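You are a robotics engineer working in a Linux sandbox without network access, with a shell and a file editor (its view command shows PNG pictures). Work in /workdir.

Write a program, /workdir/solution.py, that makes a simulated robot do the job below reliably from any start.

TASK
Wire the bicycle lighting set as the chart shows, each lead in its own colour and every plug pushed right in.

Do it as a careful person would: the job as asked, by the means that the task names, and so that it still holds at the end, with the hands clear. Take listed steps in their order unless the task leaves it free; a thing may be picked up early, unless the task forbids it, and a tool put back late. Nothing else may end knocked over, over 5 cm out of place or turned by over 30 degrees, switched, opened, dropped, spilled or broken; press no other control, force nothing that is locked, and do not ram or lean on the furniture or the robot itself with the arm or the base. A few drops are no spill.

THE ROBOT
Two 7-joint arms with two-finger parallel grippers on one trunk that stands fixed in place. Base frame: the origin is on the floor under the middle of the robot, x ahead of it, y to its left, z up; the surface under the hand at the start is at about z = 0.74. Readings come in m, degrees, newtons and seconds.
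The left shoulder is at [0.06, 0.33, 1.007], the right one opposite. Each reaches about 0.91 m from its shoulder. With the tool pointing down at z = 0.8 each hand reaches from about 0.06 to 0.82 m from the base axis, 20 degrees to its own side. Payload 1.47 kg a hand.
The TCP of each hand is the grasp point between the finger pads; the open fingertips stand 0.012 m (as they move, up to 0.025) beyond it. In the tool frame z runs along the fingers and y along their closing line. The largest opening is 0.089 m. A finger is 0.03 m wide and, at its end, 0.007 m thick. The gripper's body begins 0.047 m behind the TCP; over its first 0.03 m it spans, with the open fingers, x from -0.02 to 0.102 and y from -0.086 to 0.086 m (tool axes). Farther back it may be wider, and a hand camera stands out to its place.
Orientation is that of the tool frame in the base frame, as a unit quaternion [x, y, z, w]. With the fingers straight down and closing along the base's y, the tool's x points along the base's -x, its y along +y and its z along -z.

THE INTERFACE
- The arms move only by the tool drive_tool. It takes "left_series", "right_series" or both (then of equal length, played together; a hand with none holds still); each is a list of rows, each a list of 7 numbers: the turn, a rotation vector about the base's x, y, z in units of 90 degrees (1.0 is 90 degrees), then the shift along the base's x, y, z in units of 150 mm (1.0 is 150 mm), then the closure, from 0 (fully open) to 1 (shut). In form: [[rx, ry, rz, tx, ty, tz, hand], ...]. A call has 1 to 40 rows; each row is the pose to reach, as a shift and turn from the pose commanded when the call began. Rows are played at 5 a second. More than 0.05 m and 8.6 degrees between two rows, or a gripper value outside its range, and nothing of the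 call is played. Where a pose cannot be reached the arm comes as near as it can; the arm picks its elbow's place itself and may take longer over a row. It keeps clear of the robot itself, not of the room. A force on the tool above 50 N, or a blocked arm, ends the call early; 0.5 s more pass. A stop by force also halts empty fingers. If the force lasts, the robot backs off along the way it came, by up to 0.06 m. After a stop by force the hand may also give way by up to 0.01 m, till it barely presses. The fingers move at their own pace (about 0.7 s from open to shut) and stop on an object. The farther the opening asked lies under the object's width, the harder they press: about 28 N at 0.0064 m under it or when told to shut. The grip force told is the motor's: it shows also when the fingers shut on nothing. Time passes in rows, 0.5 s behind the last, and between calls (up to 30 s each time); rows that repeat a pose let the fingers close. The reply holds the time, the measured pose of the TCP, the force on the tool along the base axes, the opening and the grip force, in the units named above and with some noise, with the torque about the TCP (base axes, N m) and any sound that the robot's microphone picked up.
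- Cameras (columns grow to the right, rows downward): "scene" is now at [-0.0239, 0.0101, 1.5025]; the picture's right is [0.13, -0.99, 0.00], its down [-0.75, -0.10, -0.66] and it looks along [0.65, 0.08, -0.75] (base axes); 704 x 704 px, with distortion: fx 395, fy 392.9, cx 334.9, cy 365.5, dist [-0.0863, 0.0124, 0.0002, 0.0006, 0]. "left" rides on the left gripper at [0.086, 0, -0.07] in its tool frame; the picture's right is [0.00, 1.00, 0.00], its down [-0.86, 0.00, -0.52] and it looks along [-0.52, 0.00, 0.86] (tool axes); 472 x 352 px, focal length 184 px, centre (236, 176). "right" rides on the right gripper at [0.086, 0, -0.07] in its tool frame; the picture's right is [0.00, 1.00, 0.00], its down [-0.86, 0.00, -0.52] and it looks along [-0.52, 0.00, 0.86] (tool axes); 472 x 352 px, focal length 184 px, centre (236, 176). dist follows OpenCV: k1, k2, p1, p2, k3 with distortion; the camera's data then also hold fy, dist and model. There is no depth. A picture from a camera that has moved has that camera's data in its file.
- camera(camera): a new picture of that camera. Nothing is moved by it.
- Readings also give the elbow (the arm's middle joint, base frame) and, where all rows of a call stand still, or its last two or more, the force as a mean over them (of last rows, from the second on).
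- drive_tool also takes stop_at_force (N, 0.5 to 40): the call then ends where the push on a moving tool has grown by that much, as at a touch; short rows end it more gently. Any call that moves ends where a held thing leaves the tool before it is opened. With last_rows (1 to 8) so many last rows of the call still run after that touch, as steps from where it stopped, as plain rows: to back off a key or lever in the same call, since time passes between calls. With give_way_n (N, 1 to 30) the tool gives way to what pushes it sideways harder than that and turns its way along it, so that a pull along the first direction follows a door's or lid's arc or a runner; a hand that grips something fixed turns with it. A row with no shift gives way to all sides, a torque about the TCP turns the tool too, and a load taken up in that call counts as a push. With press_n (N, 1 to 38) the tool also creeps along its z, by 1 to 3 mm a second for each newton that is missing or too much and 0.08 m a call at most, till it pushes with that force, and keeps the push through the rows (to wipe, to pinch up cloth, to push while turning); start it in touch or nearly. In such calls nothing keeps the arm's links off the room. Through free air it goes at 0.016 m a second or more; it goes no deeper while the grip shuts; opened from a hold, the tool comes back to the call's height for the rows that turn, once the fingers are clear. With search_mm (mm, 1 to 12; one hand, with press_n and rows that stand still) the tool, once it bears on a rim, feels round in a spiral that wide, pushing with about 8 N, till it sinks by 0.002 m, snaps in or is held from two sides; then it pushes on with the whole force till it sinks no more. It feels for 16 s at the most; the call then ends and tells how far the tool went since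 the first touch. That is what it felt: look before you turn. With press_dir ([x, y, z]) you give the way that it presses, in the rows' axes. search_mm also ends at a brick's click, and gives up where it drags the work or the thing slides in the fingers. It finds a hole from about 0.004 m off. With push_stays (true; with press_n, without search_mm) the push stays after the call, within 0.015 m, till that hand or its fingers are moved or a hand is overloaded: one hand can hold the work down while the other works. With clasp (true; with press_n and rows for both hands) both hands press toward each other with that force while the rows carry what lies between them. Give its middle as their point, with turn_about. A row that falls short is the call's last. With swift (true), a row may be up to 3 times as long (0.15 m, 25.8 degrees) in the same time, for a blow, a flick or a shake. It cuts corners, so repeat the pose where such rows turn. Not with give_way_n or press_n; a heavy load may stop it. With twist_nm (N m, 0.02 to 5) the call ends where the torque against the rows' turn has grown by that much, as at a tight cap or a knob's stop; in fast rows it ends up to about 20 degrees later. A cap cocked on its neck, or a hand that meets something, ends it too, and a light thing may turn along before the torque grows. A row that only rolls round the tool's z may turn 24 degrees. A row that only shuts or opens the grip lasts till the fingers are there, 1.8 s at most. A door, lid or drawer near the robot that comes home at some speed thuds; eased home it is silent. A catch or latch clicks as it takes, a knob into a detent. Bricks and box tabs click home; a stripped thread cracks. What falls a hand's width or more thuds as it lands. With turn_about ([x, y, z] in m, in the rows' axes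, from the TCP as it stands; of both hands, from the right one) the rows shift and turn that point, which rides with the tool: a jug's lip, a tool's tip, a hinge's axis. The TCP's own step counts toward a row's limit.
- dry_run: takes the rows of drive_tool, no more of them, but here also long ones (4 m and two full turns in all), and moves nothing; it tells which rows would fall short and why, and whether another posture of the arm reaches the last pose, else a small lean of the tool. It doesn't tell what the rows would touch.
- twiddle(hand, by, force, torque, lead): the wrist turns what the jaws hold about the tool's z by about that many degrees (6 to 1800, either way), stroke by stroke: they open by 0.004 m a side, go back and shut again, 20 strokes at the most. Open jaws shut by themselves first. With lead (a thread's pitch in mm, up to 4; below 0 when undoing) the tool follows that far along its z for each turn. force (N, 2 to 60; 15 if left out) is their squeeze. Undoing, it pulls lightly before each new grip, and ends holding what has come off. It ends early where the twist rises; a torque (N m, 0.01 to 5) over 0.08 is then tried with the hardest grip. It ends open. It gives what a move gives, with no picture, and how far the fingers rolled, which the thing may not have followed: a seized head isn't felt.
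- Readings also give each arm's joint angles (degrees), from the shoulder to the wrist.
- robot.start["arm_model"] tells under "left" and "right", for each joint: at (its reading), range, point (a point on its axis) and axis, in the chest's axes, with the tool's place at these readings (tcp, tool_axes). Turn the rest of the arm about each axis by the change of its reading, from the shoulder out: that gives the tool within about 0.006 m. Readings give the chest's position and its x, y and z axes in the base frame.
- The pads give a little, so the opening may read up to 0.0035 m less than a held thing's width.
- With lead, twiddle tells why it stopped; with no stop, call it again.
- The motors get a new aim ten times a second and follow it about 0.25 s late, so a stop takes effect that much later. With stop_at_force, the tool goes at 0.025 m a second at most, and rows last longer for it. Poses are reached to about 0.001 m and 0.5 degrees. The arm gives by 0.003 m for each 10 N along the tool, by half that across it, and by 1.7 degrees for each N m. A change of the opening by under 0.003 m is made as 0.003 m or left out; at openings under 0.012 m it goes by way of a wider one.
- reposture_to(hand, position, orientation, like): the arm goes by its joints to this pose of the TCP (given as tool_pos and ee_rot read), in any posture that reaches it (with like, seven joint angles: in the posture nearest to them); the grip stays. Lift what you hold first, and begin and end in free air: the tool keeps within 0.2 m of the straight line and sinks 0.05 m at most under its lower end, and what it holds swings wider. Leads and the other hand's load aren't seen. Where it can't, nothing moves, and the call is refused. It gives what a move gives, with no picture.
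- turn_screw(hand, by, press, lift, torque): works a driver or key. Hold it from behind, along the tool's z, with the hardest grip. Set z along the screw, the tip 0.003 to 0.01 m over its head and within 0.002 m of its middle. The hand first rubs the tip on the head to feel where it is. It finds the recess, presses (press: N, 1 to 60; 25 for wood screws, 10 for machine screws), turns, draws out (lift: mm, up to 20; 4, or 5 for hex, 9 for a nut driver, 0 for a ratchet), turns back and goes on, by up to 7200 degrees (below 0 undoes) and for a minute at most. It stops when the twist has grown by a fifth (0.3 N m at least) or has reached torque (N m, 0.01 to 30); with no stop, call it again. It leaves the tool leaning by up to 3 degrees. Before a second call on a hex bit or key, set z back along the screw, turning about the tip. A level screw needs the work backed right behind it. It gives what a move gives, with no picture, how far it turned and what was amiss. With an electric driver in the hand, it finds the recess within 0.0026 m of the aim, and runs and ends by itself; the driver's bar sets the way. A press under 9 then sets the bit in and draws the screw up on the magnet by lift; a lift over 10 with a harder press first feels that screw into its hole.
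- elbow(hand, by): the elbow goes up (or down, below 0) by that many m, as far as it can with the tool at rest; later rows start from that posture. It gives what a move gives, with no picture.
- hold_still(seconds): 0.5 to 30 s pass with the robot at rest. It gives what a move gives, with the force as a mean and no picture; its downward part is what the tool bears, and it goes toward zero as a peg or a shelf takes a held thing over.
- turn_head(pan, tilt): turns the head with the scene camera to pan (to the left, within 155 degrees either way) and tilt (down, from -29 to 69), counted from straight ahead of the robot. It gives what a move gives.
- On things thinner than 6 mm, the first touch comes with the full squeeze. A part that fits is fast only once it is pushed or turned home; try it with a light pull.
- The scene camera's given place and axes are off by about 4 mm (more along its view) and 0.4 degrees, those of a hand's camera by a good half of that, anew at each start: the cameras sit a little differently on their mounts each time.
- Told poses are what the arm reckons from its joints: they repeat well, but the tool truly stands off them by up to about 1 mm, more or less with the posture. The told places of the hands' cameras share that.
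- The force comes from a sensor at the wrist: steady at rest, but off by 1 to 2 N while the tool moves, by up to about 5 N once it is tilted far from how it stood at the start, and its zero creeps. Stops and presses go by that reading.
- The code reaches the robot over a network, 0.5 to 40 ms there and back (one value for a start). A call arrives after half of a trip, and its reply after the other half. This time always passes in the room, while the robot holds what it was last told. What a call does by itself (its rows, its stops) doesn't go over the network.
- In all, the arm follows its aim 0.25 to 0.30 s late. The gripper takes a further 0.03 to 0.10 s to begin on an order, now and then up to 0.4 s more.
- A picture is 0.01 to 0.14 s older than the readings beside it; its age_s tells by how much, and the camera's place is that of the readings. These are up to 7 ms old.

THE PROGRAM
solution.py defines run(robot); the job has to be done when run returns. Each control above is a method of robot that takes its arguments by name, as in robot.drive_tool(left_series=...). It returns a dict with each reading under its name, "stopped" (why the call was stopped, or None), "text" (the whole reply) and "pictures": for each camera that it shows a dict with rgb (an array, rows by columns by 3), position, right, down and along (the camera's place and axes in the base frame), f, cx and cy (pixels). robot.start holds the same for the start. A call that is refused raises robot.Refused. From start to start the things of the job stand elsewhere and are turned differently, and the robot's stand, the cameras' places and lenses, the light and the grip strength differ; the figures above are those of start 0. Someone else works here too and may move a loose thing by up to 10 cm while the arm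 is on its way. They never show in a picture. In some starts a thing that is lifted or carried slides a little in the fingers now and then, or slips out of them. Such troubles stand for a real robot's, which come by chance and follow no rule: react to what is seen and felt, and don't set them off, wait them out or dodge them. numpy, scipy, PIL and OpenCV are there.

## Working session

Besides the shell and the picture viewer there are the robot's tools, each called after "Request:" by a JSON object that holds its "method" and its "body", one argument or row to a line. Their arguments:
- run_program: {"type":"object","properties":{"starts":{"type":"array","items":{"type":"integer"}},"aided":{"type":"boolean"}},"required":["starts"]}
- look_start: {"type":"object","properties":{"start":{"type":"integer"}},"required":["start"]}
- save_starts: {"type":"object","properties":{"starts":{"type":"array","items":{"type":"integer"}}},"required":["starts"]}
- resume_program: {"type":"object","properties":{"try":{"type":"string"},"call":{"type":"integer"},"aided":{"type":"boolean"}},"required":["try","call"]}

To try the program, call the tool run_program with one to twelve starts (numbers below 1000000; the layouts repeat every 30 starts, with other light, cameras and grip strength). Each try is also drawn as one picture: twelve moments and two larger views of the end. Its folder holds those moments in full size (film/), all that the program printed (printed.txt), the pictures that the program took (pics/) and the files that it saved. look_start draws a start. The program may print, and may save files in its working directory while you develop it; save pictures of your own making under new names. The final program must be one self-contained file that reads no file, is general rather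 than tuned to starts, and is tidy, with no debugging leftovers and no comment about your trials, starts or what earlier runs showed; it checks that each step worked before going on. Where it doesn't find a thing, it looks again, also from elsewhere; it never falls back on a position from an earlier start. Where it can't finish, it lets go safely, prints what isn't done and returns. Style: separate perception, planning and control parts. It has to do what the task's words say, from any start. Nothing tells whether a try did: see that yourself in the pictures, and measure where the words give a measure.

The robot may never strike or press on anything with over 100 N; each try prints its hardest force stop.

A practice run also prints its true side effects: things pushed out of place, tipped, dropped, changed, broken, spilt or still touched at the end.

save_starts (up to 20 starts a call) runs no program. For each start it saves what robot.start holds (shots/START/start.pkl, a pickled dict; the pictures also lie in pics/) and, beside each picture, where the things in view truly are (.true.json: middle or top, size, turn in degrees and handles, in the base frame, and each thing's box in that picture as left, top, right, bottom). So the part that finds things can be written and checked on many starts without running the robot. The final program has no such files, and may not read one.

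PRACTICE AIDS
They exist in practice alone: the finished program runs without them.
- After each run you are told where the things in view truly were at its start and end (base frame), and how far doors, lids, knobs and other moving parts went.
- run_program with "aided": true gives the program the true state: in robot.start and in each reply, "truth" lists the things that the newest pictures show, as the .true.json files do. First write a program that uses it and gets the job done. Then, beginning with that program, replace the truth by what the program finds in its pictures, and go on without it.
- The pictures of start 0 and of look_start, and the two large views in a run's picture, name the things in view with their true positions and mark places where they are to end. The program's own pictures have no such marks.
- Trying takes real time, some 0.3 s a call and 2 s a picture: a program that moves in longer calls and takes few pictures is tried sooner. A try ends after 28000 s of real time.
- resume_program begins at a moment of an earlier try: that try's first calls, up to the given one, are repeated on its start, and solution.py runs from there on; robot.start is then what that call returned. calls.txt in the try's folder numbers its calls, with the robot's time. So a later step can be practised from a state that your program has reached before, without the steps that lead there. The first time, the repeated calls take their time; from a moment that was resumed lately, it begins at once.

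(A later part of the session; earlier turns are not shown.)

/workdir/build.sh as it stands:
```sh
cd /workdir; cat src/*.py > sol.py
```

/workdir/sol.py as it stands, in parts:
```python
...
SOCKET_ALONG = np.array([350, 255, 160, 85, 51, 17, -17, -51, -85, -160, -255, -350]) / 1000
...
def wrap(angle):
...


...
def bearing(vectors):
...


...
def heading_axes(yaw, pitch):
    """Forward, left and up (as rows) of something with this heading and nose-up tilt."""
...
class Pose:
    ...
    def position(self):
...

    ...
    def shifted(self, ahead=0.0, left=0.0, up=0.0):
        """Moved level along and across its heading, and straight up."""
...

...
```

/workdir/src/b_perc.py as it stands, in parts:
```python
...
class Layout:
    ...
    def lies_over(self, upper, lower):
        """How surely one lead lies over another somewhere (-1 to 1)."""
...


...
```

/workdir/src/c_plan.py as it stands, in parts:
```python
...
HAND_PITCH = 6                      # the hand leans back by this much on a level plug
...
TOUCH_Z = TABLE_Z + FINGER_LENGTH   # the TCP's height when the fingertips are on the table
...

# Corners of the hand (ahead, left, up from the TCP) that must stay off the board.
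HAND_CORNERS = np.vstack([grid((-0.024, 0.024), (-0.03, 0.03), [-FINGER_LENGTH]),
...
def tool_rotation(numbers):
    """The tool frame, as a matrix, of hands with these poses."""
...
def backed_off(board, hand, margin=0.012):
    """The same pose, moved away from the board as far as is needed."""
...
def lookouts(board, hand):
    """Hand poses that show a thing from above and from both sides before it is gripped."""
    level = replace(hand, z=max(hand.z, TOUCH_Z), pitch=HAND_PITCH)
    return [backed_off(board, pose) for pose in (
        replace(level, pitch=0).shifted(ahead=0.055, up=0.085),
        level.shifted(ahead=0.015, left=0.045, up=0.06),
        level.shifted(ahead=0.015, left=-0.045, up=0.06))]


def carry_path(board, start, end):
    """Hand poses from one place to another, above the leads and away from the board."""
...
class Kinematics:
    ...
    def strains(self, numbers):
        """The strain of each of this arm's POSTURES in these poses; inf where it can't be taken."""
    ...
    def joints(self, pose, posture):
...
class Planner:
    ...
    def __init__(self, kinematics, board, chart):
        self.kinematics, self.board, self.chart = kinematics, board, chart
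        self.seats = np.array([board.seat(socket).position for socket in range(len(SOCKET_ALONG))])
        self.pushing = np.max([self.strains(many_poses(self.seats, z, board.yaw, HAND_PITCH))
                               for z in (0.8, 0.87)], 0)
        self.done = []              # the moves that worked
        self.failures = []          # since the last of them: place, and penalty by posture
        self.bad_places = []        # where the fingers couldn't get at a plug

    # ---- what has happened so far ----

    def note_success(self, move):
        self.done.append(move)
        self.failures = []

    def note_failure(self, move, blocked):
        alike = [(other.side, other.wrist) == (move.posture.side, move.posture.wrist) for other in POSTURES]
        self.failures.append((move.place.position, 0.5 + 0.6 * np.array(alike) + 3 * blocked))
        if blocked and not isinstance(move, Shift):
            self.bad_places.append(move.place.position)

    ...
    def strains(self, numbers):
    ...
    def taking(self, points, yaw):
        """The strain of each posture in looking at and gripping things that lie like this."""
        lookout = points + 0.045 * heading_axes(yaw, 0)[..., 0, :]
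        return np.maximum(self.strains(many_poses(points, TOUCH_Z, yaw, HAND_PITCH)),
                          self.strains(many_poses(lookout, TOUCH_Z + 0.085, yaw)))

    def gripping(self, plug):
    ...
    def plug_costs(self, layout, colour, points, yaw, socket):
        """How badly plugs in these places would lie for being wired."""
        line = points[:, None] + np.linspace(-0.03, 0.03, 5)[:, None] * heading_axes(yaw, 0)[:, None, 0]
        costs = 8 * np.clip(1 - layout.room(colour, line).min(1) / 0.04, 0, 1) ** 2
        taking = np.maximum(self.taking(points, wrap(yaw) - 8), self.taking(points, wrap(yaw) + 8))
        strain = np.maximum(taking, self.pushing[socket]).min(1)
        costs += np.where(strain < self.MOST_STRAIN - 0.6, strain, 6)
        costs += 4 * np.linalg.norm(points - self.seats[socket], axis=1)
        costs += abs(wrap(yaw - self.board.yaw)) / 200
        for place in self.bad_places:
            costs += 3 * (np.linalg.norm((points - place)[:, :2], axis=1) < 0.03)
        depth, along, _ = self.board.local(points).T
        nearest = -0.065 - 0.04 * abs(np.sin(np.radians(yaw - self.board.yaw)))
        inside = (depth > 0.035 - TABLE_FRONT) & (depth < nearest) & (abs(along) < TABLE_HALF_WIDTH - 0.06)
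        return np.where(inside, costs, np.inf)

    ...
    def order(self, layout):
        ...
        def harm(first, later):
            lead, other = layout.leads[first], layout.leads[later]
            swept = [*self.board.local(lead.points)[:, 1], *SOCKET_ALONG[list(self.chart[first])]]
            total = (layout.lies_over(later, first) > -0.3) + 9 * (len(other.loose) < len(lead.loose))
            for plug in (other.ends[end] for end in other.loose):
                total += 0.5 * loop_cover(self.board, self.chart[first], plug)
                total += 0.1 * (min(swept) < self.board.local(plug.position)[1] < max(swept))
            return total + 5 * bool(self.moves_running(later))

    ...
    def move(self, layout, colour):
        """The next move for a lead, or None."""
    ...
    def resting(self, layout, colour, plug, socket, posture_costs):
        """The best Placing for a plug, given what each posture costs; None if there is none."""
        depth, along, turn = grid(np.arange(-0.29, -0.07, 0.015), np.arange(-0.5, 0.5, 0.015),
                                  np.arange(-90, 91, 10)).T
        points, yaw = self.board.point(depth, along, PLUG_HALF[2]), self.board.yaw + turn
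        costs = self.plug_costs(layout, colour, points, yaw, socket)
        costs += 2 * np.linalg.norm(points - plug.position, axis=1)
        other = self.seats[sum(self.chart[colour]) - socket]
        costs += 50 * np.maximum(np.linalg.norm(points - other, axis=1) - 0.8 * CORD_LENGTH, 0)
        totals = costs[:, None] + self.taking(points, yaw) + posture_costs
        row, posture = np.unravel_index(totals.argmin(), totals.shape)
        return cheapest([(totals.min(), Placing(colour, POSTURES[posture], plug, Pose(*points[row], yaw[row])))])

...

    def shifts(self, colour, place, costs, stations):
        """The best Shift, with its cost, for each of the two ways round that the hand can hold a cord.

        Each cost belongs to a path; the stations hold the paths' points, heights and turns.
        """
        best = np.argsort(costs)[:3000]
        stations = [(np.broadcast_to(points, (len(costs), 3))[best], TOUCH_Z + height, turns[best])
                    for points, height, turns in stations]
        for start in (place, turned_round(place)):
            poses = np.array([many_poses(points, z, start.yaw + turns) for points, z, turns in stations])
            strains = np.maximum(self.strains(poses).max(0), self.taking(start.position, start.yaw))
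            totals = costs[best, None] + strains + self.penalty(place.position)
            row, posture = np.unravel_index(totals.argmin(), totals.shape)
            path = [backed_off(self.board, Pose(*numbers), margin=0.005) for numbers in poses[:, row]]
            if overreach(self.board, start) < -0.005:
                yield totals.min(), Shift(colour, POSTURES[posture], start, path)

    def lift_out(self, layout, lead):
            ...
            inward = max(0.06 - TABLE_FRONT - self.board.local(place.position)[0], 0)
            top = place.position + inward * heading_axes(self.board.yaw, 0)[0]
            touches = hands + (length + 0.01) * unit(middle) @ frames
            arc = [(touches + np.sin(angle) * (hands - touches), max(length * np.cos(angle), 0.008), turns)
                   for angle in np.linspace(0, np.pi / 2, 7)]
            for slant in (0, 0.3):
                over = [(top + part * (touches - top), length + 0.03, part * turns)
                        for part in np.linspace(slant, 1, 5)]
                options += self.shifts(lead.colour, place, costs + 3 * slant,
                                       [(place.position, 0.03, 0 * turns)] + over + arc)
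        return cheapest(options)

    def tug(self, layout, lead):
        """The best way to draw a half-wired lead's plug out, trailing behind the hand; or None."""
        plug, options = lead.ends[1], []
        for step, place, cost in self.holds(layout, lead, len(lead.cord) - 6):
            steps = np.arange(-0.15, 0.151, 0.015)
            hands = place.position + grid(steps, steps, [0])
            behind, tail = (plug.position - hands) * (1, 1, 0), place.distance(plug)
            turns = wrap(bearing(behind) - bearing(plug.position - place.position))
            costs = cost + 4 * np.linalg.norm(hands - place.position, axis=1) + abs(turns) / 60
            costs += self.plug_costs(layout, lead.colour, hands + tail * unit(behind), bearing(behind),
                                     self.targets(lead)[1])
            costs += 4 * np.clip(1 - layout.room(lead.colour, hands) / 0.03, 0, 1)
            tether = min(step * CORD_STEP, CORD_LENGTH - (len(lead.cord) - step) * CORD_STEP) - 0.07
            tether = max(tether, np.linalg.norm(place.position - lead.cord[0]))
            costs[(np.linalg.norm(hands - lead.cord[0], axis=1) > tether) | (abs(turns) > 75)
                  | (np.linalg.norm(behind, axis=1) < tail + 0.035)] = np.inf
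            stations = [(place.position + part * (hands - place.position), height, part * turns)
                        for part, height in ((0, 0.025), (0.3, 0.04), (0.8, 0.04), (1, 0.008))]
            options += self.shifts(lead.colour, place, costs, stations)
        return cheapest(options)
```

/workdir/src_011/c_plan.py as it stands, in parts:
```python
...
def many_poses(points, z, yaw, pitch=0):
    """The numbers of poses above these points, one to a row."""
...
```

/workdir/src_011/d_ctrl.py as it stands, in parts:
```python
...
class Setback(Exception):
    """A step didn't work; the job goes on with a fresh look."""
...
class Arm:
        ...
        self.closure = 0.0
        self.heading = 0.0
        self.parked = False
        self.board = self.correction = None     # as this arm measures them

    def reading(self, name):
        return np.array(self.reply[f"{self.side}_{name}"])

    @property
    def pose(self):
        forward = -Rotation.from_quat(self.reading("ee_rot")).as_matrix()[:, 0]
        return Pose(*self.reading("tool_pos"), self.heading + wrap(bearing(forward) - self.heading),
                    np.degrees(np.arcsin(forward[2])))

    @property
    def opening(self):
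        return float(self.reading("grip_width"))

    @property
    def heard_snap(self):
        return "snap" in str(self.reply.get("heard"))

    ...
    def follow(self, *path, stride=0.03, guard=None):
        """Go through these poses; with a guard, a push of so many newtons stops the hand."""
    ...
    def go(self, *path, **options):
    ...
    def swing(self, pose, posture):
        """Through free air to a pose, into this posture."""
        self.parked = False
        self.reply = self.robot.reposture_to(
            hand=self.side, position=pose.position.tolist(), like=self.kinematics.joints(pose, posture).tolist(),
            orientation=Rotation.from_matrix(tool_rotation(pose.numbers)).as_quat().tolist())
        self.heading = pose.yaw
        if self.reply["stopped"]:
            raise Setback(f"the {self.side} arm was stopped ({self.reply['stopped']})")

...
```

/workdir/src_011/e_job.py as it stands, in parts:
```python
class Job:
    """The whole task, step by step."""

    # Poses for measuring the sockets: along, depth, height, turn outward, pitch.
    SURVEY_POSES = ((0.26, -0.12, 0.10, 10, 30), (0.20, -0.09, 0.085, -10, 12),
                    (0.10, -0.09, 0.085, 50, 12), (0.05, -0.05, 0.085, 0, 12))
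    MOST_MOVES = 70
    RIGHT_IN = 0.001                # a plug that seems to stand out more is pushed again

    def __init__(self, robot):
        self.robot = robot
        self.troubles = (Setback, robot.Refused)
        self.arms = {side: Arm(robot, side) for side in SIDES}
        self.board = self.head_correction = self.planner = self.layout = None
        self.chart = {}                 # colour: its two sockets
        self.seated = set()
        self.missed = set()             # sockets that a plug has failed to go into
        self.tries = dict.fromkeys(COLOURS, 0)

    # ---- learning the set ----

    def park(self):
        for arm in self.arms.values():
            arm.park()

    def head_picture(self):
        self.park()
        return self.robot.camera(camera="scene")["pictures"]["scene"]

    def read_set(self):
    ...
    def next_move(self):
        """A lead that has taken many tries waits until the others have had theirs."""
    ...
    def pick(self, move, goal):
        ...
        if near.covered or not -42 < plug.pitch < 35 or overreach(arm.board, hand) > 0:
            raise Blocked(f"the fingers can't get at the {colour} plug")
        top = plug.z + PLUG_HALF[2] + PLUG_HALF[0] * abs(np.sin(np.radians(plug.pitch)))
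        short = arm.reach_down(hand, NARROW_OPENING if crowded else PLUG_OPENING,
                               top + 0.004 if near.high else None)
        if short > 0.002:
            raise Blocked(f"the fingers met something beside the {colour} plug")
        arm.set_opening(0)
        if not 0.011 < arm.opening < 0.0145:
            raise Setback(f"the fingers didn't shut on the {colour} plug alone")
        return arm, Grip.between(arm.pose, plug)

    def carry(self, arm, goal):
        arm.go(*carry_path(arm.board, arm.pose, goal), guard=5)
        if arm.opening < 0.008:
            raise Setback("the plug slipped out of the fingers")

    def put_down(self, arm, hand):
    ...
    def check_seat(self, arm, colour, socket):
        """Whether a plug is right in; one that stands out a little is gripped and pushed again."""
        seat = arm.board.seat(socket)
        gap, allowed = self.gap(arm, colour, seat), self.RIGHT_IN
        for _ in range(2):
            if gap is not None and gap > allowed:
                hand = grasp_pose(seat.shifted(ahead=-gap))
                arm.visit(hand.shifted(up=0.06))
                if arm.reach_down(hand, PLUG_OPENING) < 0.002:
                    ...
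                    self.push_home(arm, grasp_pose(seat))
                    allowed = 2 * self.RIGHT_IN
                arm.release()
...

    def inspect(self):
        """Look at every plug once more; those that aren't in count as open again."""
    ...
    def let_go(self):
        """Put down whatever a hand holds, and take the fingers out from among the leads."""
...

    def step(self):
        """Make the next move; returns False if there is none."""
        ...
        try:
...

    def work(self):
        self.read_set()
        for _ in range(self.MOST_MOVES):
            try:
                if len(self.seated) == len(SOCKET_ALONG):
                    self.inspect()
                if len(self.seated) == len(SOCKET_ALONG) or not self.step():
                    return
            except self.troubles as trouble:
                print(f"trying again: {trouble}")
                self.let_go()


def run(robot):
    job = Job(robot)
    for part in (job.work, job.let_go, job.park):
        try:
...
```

View /workdir/v/a.png

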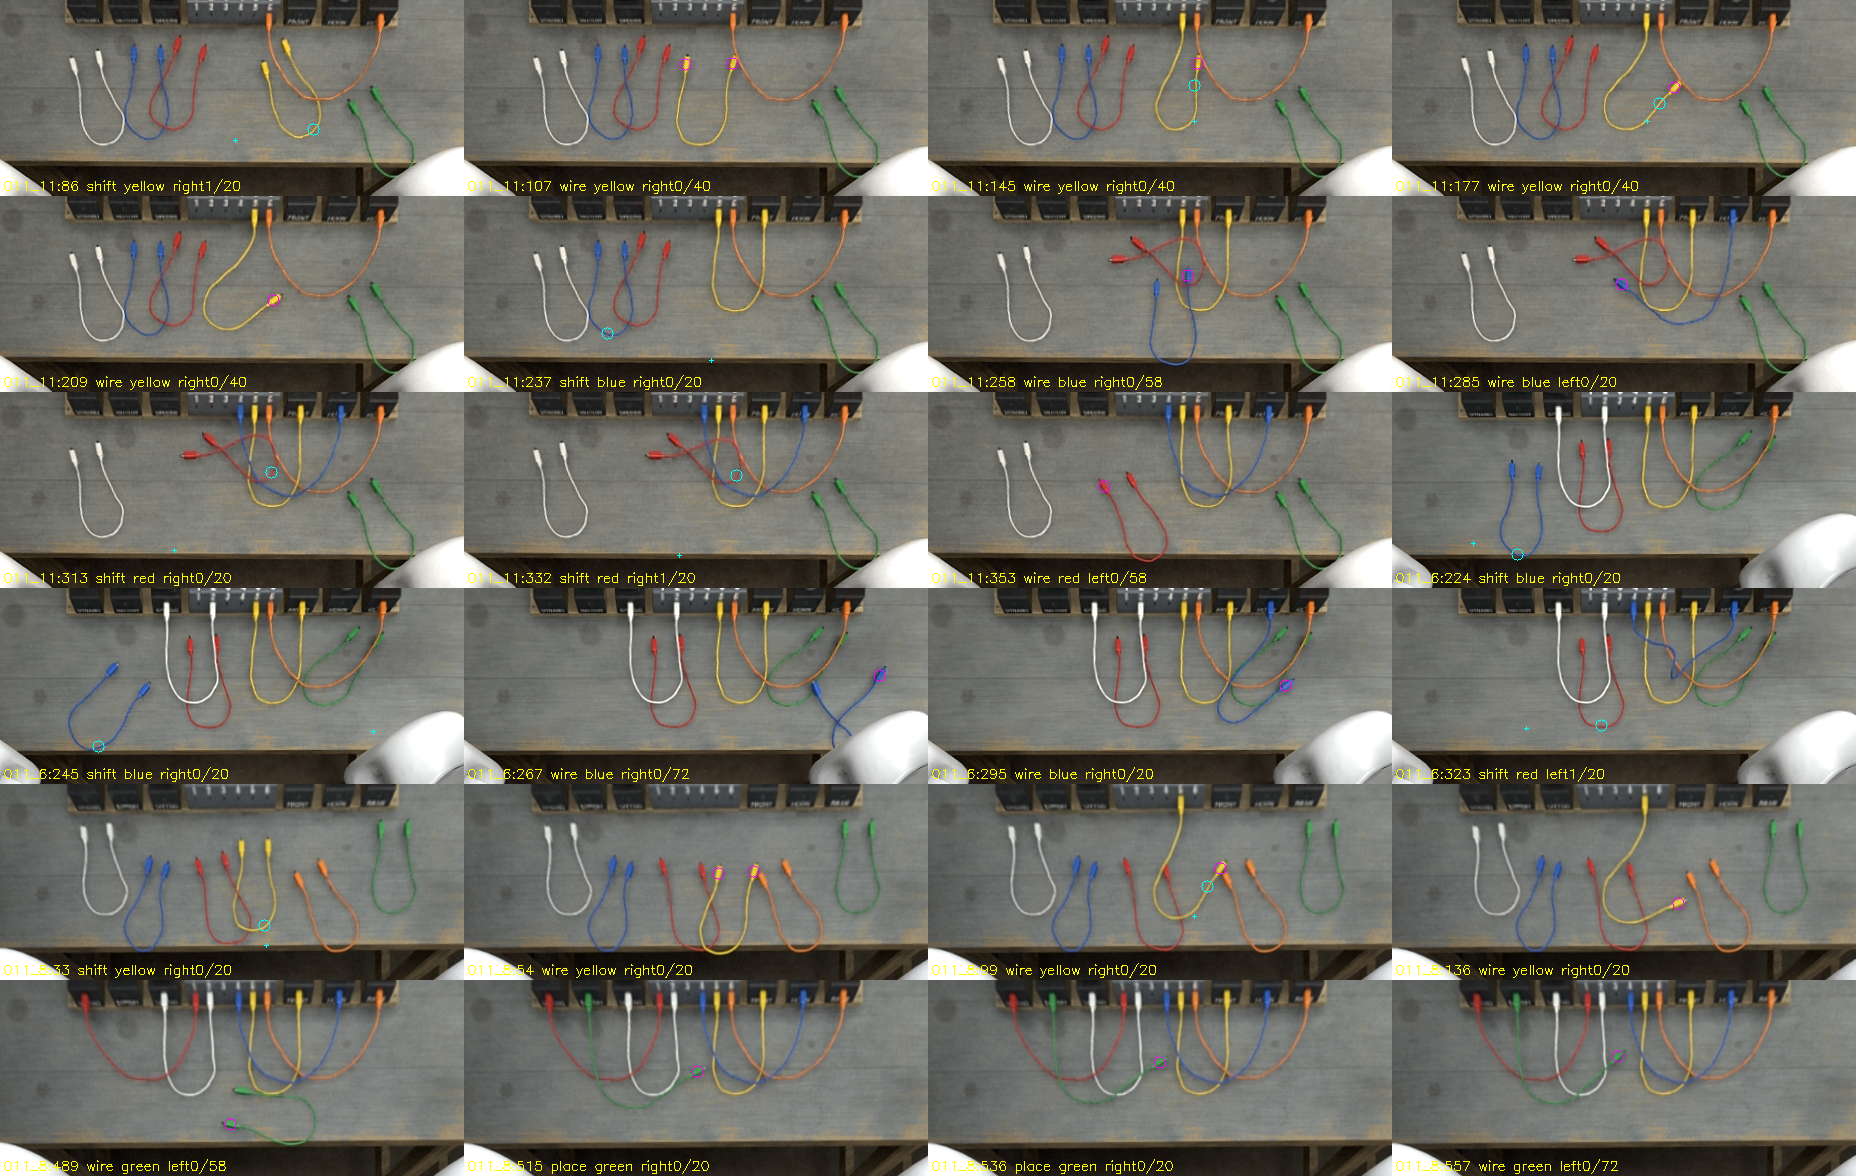

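```bash
cd /workdir; python - <<'E'
def edit(p,*pairs):
    s=open(p).read()
    for a,b in pairs:
        assert s.count(a)==1,(p,a,s.count(a))
        s=s.replace(a,b)
    open(p,'w').write(s)
edit('src/c_plan.py',
('''# Corners of the hand''','''# From a grasp to the poses that show the thing from above and from both sides: ahead, left, up, pitch.
LOOKOUTS = ((0.055, 0, 0.085, 0), (0.015, 0.045, 0.06, HAND_PITCH), (0.015, -0.045, 0.06, HAND_PITCH))

# Corners of the hand'''),
('''    """Hand poses that show a thing from above and from both sides before it is gripped."""
    level = replace(hand, z=max(hand.z, TOUCH_Z), pitch=HAND_PITCH)
    return [backed_off(board, pose) for pose in (
        replace(level, pitch=0).shifted(ahead=0.055, up=0.085),
        level.shifted(ahead=0.015, left=0.045, up=0.06),
        level.shifted(ahead=0.015, left=-0.045, up=0.06))]
''','''    return [backed_off(board, replace(hand, z=max(hand.z, TOUCH_Z), pitch=pitch).shifted(*step))
            for *step, pitch in LOOKOUTS]
'''),
('''        lookout = points + 0.045 * heading_axes(yaw, 0)[..., 0, :]
        return np.maximum(self.strains(many_poses(points, TOUCH_Z, yaw, HAND_PITCH)),
                          self.strains(many_poses(lookout, TOUCH_Z + 0.085, yaw)))
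''','''        axes = heading_axes(yaw, 0)
        return np.max([self.strains(many_poses(points + step @ axes, TOUCH_Z + step[2], yaw, pitch))
                       for *step, pitch in ((0, 0, 0, HAND_PITCH), *LOOKOUTS)], 0)
'''),
('''        self.bad_places = []        # where the fingers couldn't get at a plug
''','''        self.used_places = []       # where a plug has been put, or couldn't be taken
'''),
('''        self.failures = []

''','''        self.failures = []
        if isinstance(move, Placing):
            self.used_places.append(move.goal.position)

'''),
('''        if blocked and not isinstance(move, Shift):
            self.bad_places.append''','''        if not isinstance(move, Shift):
            self.used_places.append'''),
('for place in self.bad_places:','for place in self.used_places:'),
('''            total = (layout.lies_over(later, first) > -0.3) + 9 * (len(other.loose) < len(lead.loose))
''','''            total = 2 * np.clip(layout.lies_over(later, first) + 0.6, 0, 1.2)
            total += 9 * (len(other.loose) < len(lead.loose))
'''),
('''        costs += 2 * np.linalg.norm(points - plug.position, axis=1)
''','''        costs += 2 * np.linalg.norm(points - plug.position, axis=1)
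        trailing = bearing(points - plug.shifted(ahead=-0.14).position)
        costs += abs(wrap(yaw - trailing)) / 50      # else the cord turns the plug back
'''),
('''    def shifts(self, colour''','''    def best_shifts(self, colour'''),
('''                options += self.shifts(lead.colour, place, costs + 3 * slant,
                                       [(place''','''                options += self.best_shifts(lead.colour, place, costs + 3 * slant,
                                            [(place'''),
('options += self.shifts(lead.colour, place, costs, stations)','options += self.best_shifts(lead.colour, place, costs, stations)'),
)
edit('src/d_ctrl.py',
('''        """Through free air to a pose, into this posture."""
        self.parked = False
        self.reply = self.robot.reposture_to(
            hand=self.side, position=pose.position.tolist(), like=self.kinematics.joints(pose, posture).tolist(),
            orientation=Rotation.from_matrix(tool_rotation(pose.numbers)).as_quat().tolist())
        self.heading = pose.yaw
''','''        """Through free air to a pose, into this posture; if no way is found, from a little higher."""
        self.parked = False
        goal = {"position": pose.position.tolist(),
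                "orientation": Rotation.from_matrix(tool_rotation(pose.numbers)).as_quat().tolist(),
                "like": self.kinematics.joints(pose, posture).tolist()}
        for _ in range(3):
            try:
                self.reply = self.robot.reposture_to(hand=self.side, **goal)
                break
            except self.robot.Refused:
                self.follow(self.pose.shifted(up=0.02))
        else:
            raise Setback(f"the {self.side} arm finds no way")
        self.heading = pose.yaw
'''))
edit('src/e_job.py',
('''        if not 0.011 < arm.opening < 0.0145:
''','''        widest = 0.0145 if crowded else 0.0195      # a plug may lie on its edge
        if not 0.011 < arm.opening < widest:
'''),
('''        arm.go(*carry_path(arm.board, arm.pose, goal), guard=5)
        if arm.opening < 0.008:
            raise Setback("the plug slipped out of the fingers")
''','''        held = arm.opening
        arm.go(*carry_path(arm.board, arm.pose, goal), guard=5)
        if arm.opening < held - 0.003:
            raise Setback("the plug has slipped in the fingers")
'''),
('allowed = 2 * self.RIGHT_IN','allowed = self.PUSHED_IN'),
('''    RIGHT_IN = 0.001                # a plug that seems to stand out more is pushed again
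''','''    RIGHT_IN = 0.001                # a plug that seems to stand out more is pushed again
    PUSHED_IN = 0.003               # what the camera's error may leave of a gap after that
'''),
('''    def work(self):
        self.read_set()
        for _ in range(self.MOST_MOVES):
            try:
                if len(self.seated) == len(SOCKET_ALONG):
                    self.inspect()
                if len(self.seated) == len(SOCKET_ALONG) or not self.step():
                    return
            except self.troubles as trouble:
                print(f"trying again: {trouble}")
                self.let_go()
''','''    def work(self):
        """Make moves while there are any, then inspect; again, until nothing is left open."""
        inspections = 0
        for _ in range(self.MOST_STEPS):
            try:
                if self.planner is None:
                    self.read_set()
                elif self.complete or not self.step():
                    self.inspect()
                    inspections += 1
                    if self.complete or inspections == self.MOST_INSPECTIONS:
                        return
            except self.troubles as trouble:
                print(f"trying again: {trouble}")
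                self.let_go()
'''),
('    MOST_MOVES = 70\n','    MOST_STEPS = 70\n    MOST_INSPECTIONS = 4\n'),
('''    # ---- learning the set ----
''','''    @property
    def complete(self):
        return len(self.seated) == len(SOCKET_ALONG)

    # ---- learning the set ----
'''),
)
E
sh build.sh; cat t8.py; cat dev.py
```

```text
import sys,time,pickle
from t5 import *
import dev
def draw(v,leads,res=.0019):
    a,d=np.meshgrid(np.arange(.6,-.6,-res),np.arange(.04,-.44,-res)); im=cv2.convertScaleAbs(v.sample(v.rgb,v.board.point(d,a,0.002))[...,::-1].copy(),alpha=110/v.table_colour.mean())
    def px(p): l=v.board.local(p); return (int(round((.6-l[1])/res)),int(round((.04-l[0])/res)))
    for L in leads.values():
        if L.loose:
            for p in L.cord[::3]: cv2.circle(im,px(v.on_level(p,CORD_Z)),1,(0,0,0),-1)
        for e in L.loose: cv2.circle(im,px(L.ends[e].position+.03*L.ends[e].axes[0]),2,(255,0,255) if L.hidden[e] else BGR[L.colour],-1)
    return im,px
def draw_move(im,px,m,lead,B):
    c=BGR[m.colour]; cv2.circle(im,px(m.place.position),8,c,1); cv2.putText(im,f'{m.posture.side[0]}{m.posture.wrist}',np.add(px(m.place.position),(8,4)),0,.4,(255,255,255),1)
    if hasattr(m,'socket'): cv2.line(im,px(m.place.position),px(B.seat(m.socket).position),c,1)
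    elif hasattr(m,'goal'): cv2.arrowedLine(im,px(m.goal.shifted(ahead=-.02).position),px(m.goal.shifted(ahead=.025).position),c,2)
    elif len(lead.loose)==1: cv2.arrowedLine(im,px(m.place.position),px(m.path[-1].position),(255,255,0),1)
    else:
        step=np.linalg.norm(lead.cord-m.place.position,axis=1).argmin(); sh=resting_lead(step,lead.turning); t=bearing(lead.cord[step+2]-lead.cord[step-2]); e=m.path[-1]
        P=e.position+sh@heading_axes(t+e.yaw-m.place.yaw,0)
        if len(lead.loose)==1: P=P[step+1:]
        cv2.polylines(im,[np.int32([px(p) for p in P])],False,c,1); cv2.circle(im,px(e.position),3,c,1)
        for p in ([P[0],P[-1]] if len(lead.loose)==2 else [P[-1]]): cv2.circle(im,px(p),4,c,-1)
def kin(R,r):
    st=R.L.get('start') or pickle.load(open(f'shots/{r.split("_")[1]}/start.pkl','rb')); return {s:Kinematics(st,s) for s in SIDES}
def seats(R,n): return set(max((k,v) for k,v in R.L['seated'] if k<=n)[1]) if 'seated' in R.L else seated_at(R,n)
if __name__=='__main__':
    ims=[]
    for x in sys.argv[1:]:
        r,ns=x.split(':'); R=Run(r); t=time.time(); K=kin(R,r); tk=time.time()-t
        for n in ns.split(','):
            blk=n[-1]=='b'; n=int(n.strip('b')); v=R.view(n); S=seats(R,n); B=v.board; P=Planner(K,B,WIR); t=time.time()
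            leads={c:find_lead(v,B,c,[s for s in WIR[c] if s in S]) for c in COLOURS}; leads={c:l for c,l in leads.items() if l}
            if r[-1]=='!' or n<0: pass
            Ly=Layout(v,B,leads); t1=time.time(); order=P.order(Ly); t2=time.time(); im,px=draw(v,leads); ms=[]
            for c in order[:3]:
                m=P.move(Ly,c)
                if blk and m: P.note_failure(m,True); m=P.move(Ly,c)
                pass; ms.append(m and type(m).__name__[0])
                if m: draw_move(im,px,m,leads[c],B)
            cv2.putText(im,f'{r}:{n} '+' '.join(c[0] for c in order),(3,245),0,.5,(0,255,255),1)
            print(r,n,order,ms,'t',round(tk,1),round(t1-t,1),round(t2-t1,1),round(time.time()-t2,1)); ims.append(im)
    tile(ims,'v/a.png',3,1)
"""Dev wrapper: logs calls and perception results of sol.py to dbg.txt / log.pkl"""
import sys,pickle,time,traceback,builtins,importlib.util,shutil,os,re
import numpy as np
def fmt(x):
    n=type(x).__name__
    if n=='Pose': return f'({x.x*1000:.1f},{x.y*1000:.1f},{x.z*1000:.1f} y{x.yaw:.1f} p{x.pitch:.1f})'
    if n=='Grip': return f'Grip({x.ahead*1000:.1f},{x.up*1000:.1f},p{x.pitch:.1f})'
    if n=='Posture': return f'{x.side}{x.wrist}/{x.swivel}'
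    if n=='Shift': return f'Shift({x.colour} {fmt(x.posture)} {fmt(x.place)} end {fmt(x.path[-1])})'
    if n=='Board': return f'Board({x.x*1000:.1f},{x.y*1000:.1f},{x.yaw:.2f})'
    if n=='Lead': return f'{x.colour}[{fmt(x.ends)} {x.sockets} {"".join("H" if h else "-" for h in x.hidden)} n{len(x.cord)}]'
    if n=='Arm': return x.side
    if n in('View','TableView'): return f'V{getattr(x,"idx","")}'
    if isinstance(x,(float,np.floating)): return f'{x:.4g}'
    if isinstance(x,np.ndarray): return np.array2string(x,precision=4,suppress_small=True,max_line_width=300) if x.size<10 else f'arr{x.shape}'
    if isinstance(x,dict): return 'pic' if 'rgb' in x else '{'+', '.join(f'{k}:{fmt(v)}' for k,v in x.items())+'}'
    if isinstance(x,(list,tuple)): return '['+', '.join(fmt(v) for v in x[:6])+']'
    if n in('Job','Planner','Layout'): return ''
    if hasattr(x,'__dataclass_fields__'): return n+'('+', '.join((v.colour if type(v).__name__=='Lead' else fmt(v)) for v in (getattr(x,k) for k in x.__dataclass_fields__))+')'
    return str(x)
class Proxy:
    def __init__(s,robot,out): s.r=robot; s.out=out; s.start=robot.start; s.Refused=robot.Refused; s.n=0; s.pics=[]; s.last=robot.start; s.truth=None
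    def __getattr__(s,name):
        f=getattr(s.r,name)
        def call(**kw):
            s.n+=1
            try: r=f(**kw)
            except s.Refused as e: s.out(f'  #{s.n} {name} REFUSED {e}'); raise
            if name=='camera':
                c=kw['camera']; p=r['pictures'][c]; p['idx']=s.n; s.truth=r.get('truth') or []
                s.pics.append((s.n,c,{k:v for k,v in p.items() if k!='rgb'},{k:v for k,v in s.last.items() if k not in('pictures','text','truth','arm_model')},s.truth))
                s.out(f'  #{s.n} cam {c}')
            elif name=='dry_run': s.out(f'  #{s.n} dry',[(k,str(v)[:200]) for k,v in r.items() if 'short' in k])
            else:
                s.last=r; side=kw.get('hand') or ('left' if 'left_series' in kw else 'right')
                opts={k[:5]:(np.round(v).astype(int).tolist() if k=='like' else v) for k,v in kw.items() if k in('stop_at_force','press_n','search_mm','like')}
                s.out(f'  #{s.n} t{r["t"]:.0f} {name[:5]} {side[0]} {opts or ""} p',(np.array(r[side+'_tool_pos'])*1000).round(1).tolist(),'F',r[side+'_wrist_force'],'w',round(r[side+'_grip_width']*1000,1),'J',np.round(r[side+'_joint angles']).astype(int)[[0,1,2,3,6]].tolist(),r.get('heard') or '',r['stopped'] or '')
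            return r
        return call
def restore(sol,P,run,n):
    """Job as it was in try `run` at call n"""
    d='/workdir/runs/'+run.replace('_','_start'); L=pickle.load(open(d+'/log.pkl','rb')); num=int(run.split('_')[1].split('-')[0])
    st=L.get('start') or pickle.load(open(f'/workdir/shots/{num}/start.pkl','rb'))
    P.start=dict(P.start,**{k:st[k] for k in('arm_model','chest axes','chest position')}); P.n=n
    J=sol.Job(P)
    for k,a in J.arms.items(): a.board=sol.Board(*L['cal'][k][0]); a.correction=L['cal'][k][1]; a.closure=1-a.opening/.089
    J.board=sol.Board(*L['cal']['scene'][0]); J.head_correction=L['cal']['scene'][1]
    J.chart=dict(red=(3,0),white=(4,2),green=(5,1),blue=(6,10),yellow=(7,9),orange=(8,11))
    if 'seated' in L: J.seated=set(max((k,v) for k,v in L['seated'] if k<=n)[1])
    else:
        txt=open(d+'/dbg.txt').read(); txt=txt[:txt.index(f'#{n} ')]
        for l in txt.split('\n'):
            m=re.match(r'plug_in \[, \w+, \w+, (\d+)',l)
            if m: cur=int(m.group(1))
            if 'plug is in' in l: J.seated.add(cur)
    return J
def run(robot,hook=None,main=None):
    shutil.copy('/workdir/sol.py','sol_used.py')
    spec=importlib.util.spec_from_file_location('sol','sol_used.py'); sol=importlib.util.module_from_spec(spec); sys.modules['sol']=sol; spec.loader.exec_module(sol)
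    f=open('dbg.txt','w'); out=lambda *a:print(*a,file=f,flush=True)
    P=Proxy(robot,out); recs=[]; said=[]; seated=[(0,())]; job=[]
    def pr(*a): out('>>>',*a); said.append(f'#{P.n} '+' '.join(map(str,a)))
    sol.print=pr
    def trace(owner,name,before=False,extra=None):
        if owner is None or not hasattr(owner,name): return
        fn=getattr(owner,name)
        def w(*a,**k):
            if job: seated.append((P.n,tuple(job[0].seated)))
            if before: out(f'{name}',fmt(list(a)))
            r=fn(*a,**k)
            if not before: out(f'{name}',fmt(list(a)),'->',fmt(r),extra(a,r) if extra else '')
            return r
        setattr(owner,name,w)
    def tr(colour,p):
        T=[t for t in P.truth or [] if t['name']==colour+' plug']
        if not T or p is None: return ''
        t=min(T,key=lambda t:np.linalg.norm(t['centre']-p.position)); return f'TRUTH err {((p.position-t["centre"])@p.axes.T*1000).round(1)} yaw {t["yaw"]+90} tilt {t["tilt"]} z {t["centre"][2]}'
    vi=sol.View.__init__
    def vinit(s,p,*a): vi(s,p,*a); s.idx=p.get('idx')
    sol.View.__init__=vinit
    exec(open('/workdir/dev_trace.py').read(),dict(trace=trace,sol=sol,tr=tr,out=out,fmt=fmt,P=P,recs=recs,np=np))
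    ji=sol.Job.__init__
    def jinit(s,r): ji(s,r); job.append(s)
    sol.Job.__init__=jinit
    if hook: hook(sol,P,out)
    t=time.time()
    try: main(sol,P,out) if main else sol.run(P)
    except Exception: out(traceback.format_exc()); print(traceback.format_exc()[-600:])
    J=job[0]; cal={k:(tuple(vars(a.board).values()) if a.board else None,a.correction) for k,a in J.arms.items()}
    cal['scene']=(tuple(vars(J.board).values()) if J.board else None,J.head_correction)
    pickle.dump(dict(pics=P.pics,cal=cal,grips=recs,seated=seated,start={k:P.start[k] for k in('arm_model','chest axes','chest position')}),open('log.pkl','wb'))
    again=[s for s in said if 'again' in s]; print(len(again),'setbacks;',[s[:60] for s in again[-3:]],said[-1:],'calls',P.n,'real',round(time.time()-t),'sim',P.last['t'])
```

```bash
cd /workdir; cat > ed.py <<'E'
def edit(p,*pairs):
    s=open(p).read()
    for a,b in pairs:
        assert s.count(a)==1,(p,a,s.count(a))
        s=s.replace(a,b)
    open(p,'w').write(s)
def between(p,a,b,new):
    s=open(p).read(); i=s.index(a); j=s.index(b,i) if b else len(s)
    open(p,'w').write(s[:i]+new+s[j:])
E
python - <<'E'
from ed import *
between('src/e_job.py','    def step(self):','def run(robot)','''    def recover(self, trouble):
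        print(f"trying again: {trouble}")
        self.let_go()

    def make_moves(self):
        """Look and move by turns, for as long as there is something to do."""
        self.planner.forget_failures()
        while not self.complete and sum(self.tries.values()) < self.MOST_MOVES:
            move = self.next_move()
            if move is None:
                return
            self.tries[move.colour] += 1
            try:
                {Wiring: self.wire, Placing: self.place, Shift: self.shift}[type(move)](move)
                self.planner.note_success(move)
            except self.troubles as trouble:
                self.planner.note_failure(move, isinstance(trouble, Blocked))
                self.recover(trouble)

    def work(self):
        for _ in range(self.MOST_ROUNDS):
            try:
                if self.planner is None:
                    self.read_set()
                self.make_moves()
                self.inspect()
                if self.complete:
                    return
            except self.troubles as trouble:
                self.recover(trouble)


''')
edit('src/e_job.py',('    MOST_STEPS = 70\n    MOST_INSPECTIONS = 4\n','    MOST_MOVES = 80\n    MOST_ROUNDS = 5\n'))
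edit('src/c_plan.py',('''    def note_success(self, move):
        self.done.append(move)
        self.failures = []
''','''    def forget_failures(self):
        self.failures = []

    def note_success(self, move):
        self.done.append(move)
        self.forget_failures()
'''))
E
sh build.sh; python t8.py 011_10:159,196,286,730 011_7:372 011_8:515,536 011_11:86,237
```

```text
011_10 159 ('orange', 'blue', 'red', 'green', 'white') ['P', 'S', 'S'] t 2.1 3.8 0.0 10.3
011_10 196 ('orange', 'blue', 'red', 'green', 'white') ['P', 'S', 'S'] t 2.1 4.2 0.0 11.1
011_10 286 ('orange', 'blue', 'red', 'green', 'white') ['P', 'S', 'S'] t 2.1 4.1 0.0 11.2
011_10 730 ('orange',) ['P'] t 2.1 1.8 0.0 0.3
011_7 372 ('green',) ['W'] t 2.0 2.2 0.0 0.0
011_8 515 ('green',) ['P'] t 2.2 2.2 0.0 0.4
011_8 536 ('green',) ['P'] t 2.2 2.1 0.0 0.3
011_11 86 ('yellow', 'blue', 'red', 'green', 'white') ['S', 'S', 'S'] t 2.1 4.5 0.0 14.7
011_11 237 ('blue', 'red', 'green', 'white') ['S', 'S', 'S'] t 2.1 3.5 0.0 13.9
```

View /workdir/v/a.png

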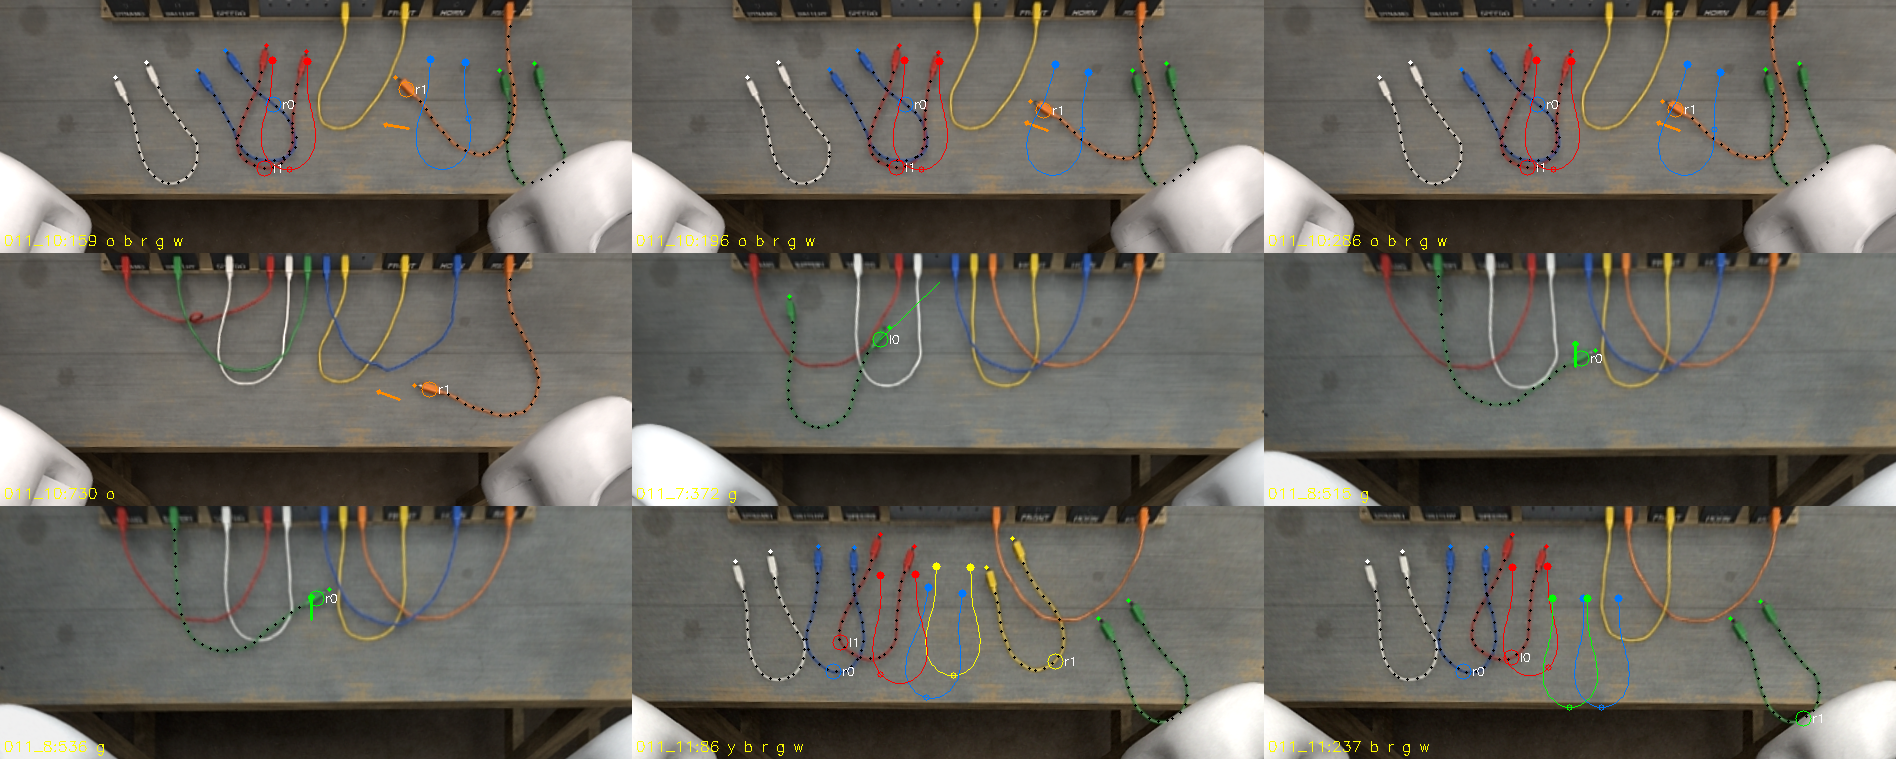

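```bash
cd /workdir; sh build.sh; cat solution.py; grep -n "MOST_ROUNDS\|used_places\|LOOKOUTS\|CARD_HALF" sol.py | head -20; python -m pyflakes sol.py 2>&1 | head; nproc
```

```text
import sys; sys.path.insert(0,'/workdir')
import dev
def run(robot): dev.run(robot)
32:CARD_HALF = np.array([0, 0.208, 0.15])
422:    rim = np.vstack([grid([0], (-1, 1), run), grid([0], run, (-1, 1))]) * CARD_HALF
436:    return view.sample(view.rgb, card.position + (np.dstack([0 * up, left, up]) * CARD_HALF) @ card.axes)
799:LOOKOUTS = ((0.055, 0, 0.085, 0), (0.015, 0.045, 0.06, HAND_PITCH), (0.015, -0.045, 0.06, HAND_PITCH))
853:            for *step, pitch in LOOKOUTS]
1041:        self.used_places = []       # where a plug has been put, or couldn't be taken
1052:            self.used_places.append(move.goal.position)
1058:            self.used_places.append(move.place.position)
1076:                       for *step, pitch in ((0, 0, 0, HAND_PITCH), *LOOKOUTS)], 0)
1092:        for place in self.used_places:
1470:    MOST_ROUNDS = 5
1764:        for _ in range(self.MOST_ROUNDS):
python3.13: No module named pyflakes
2
```

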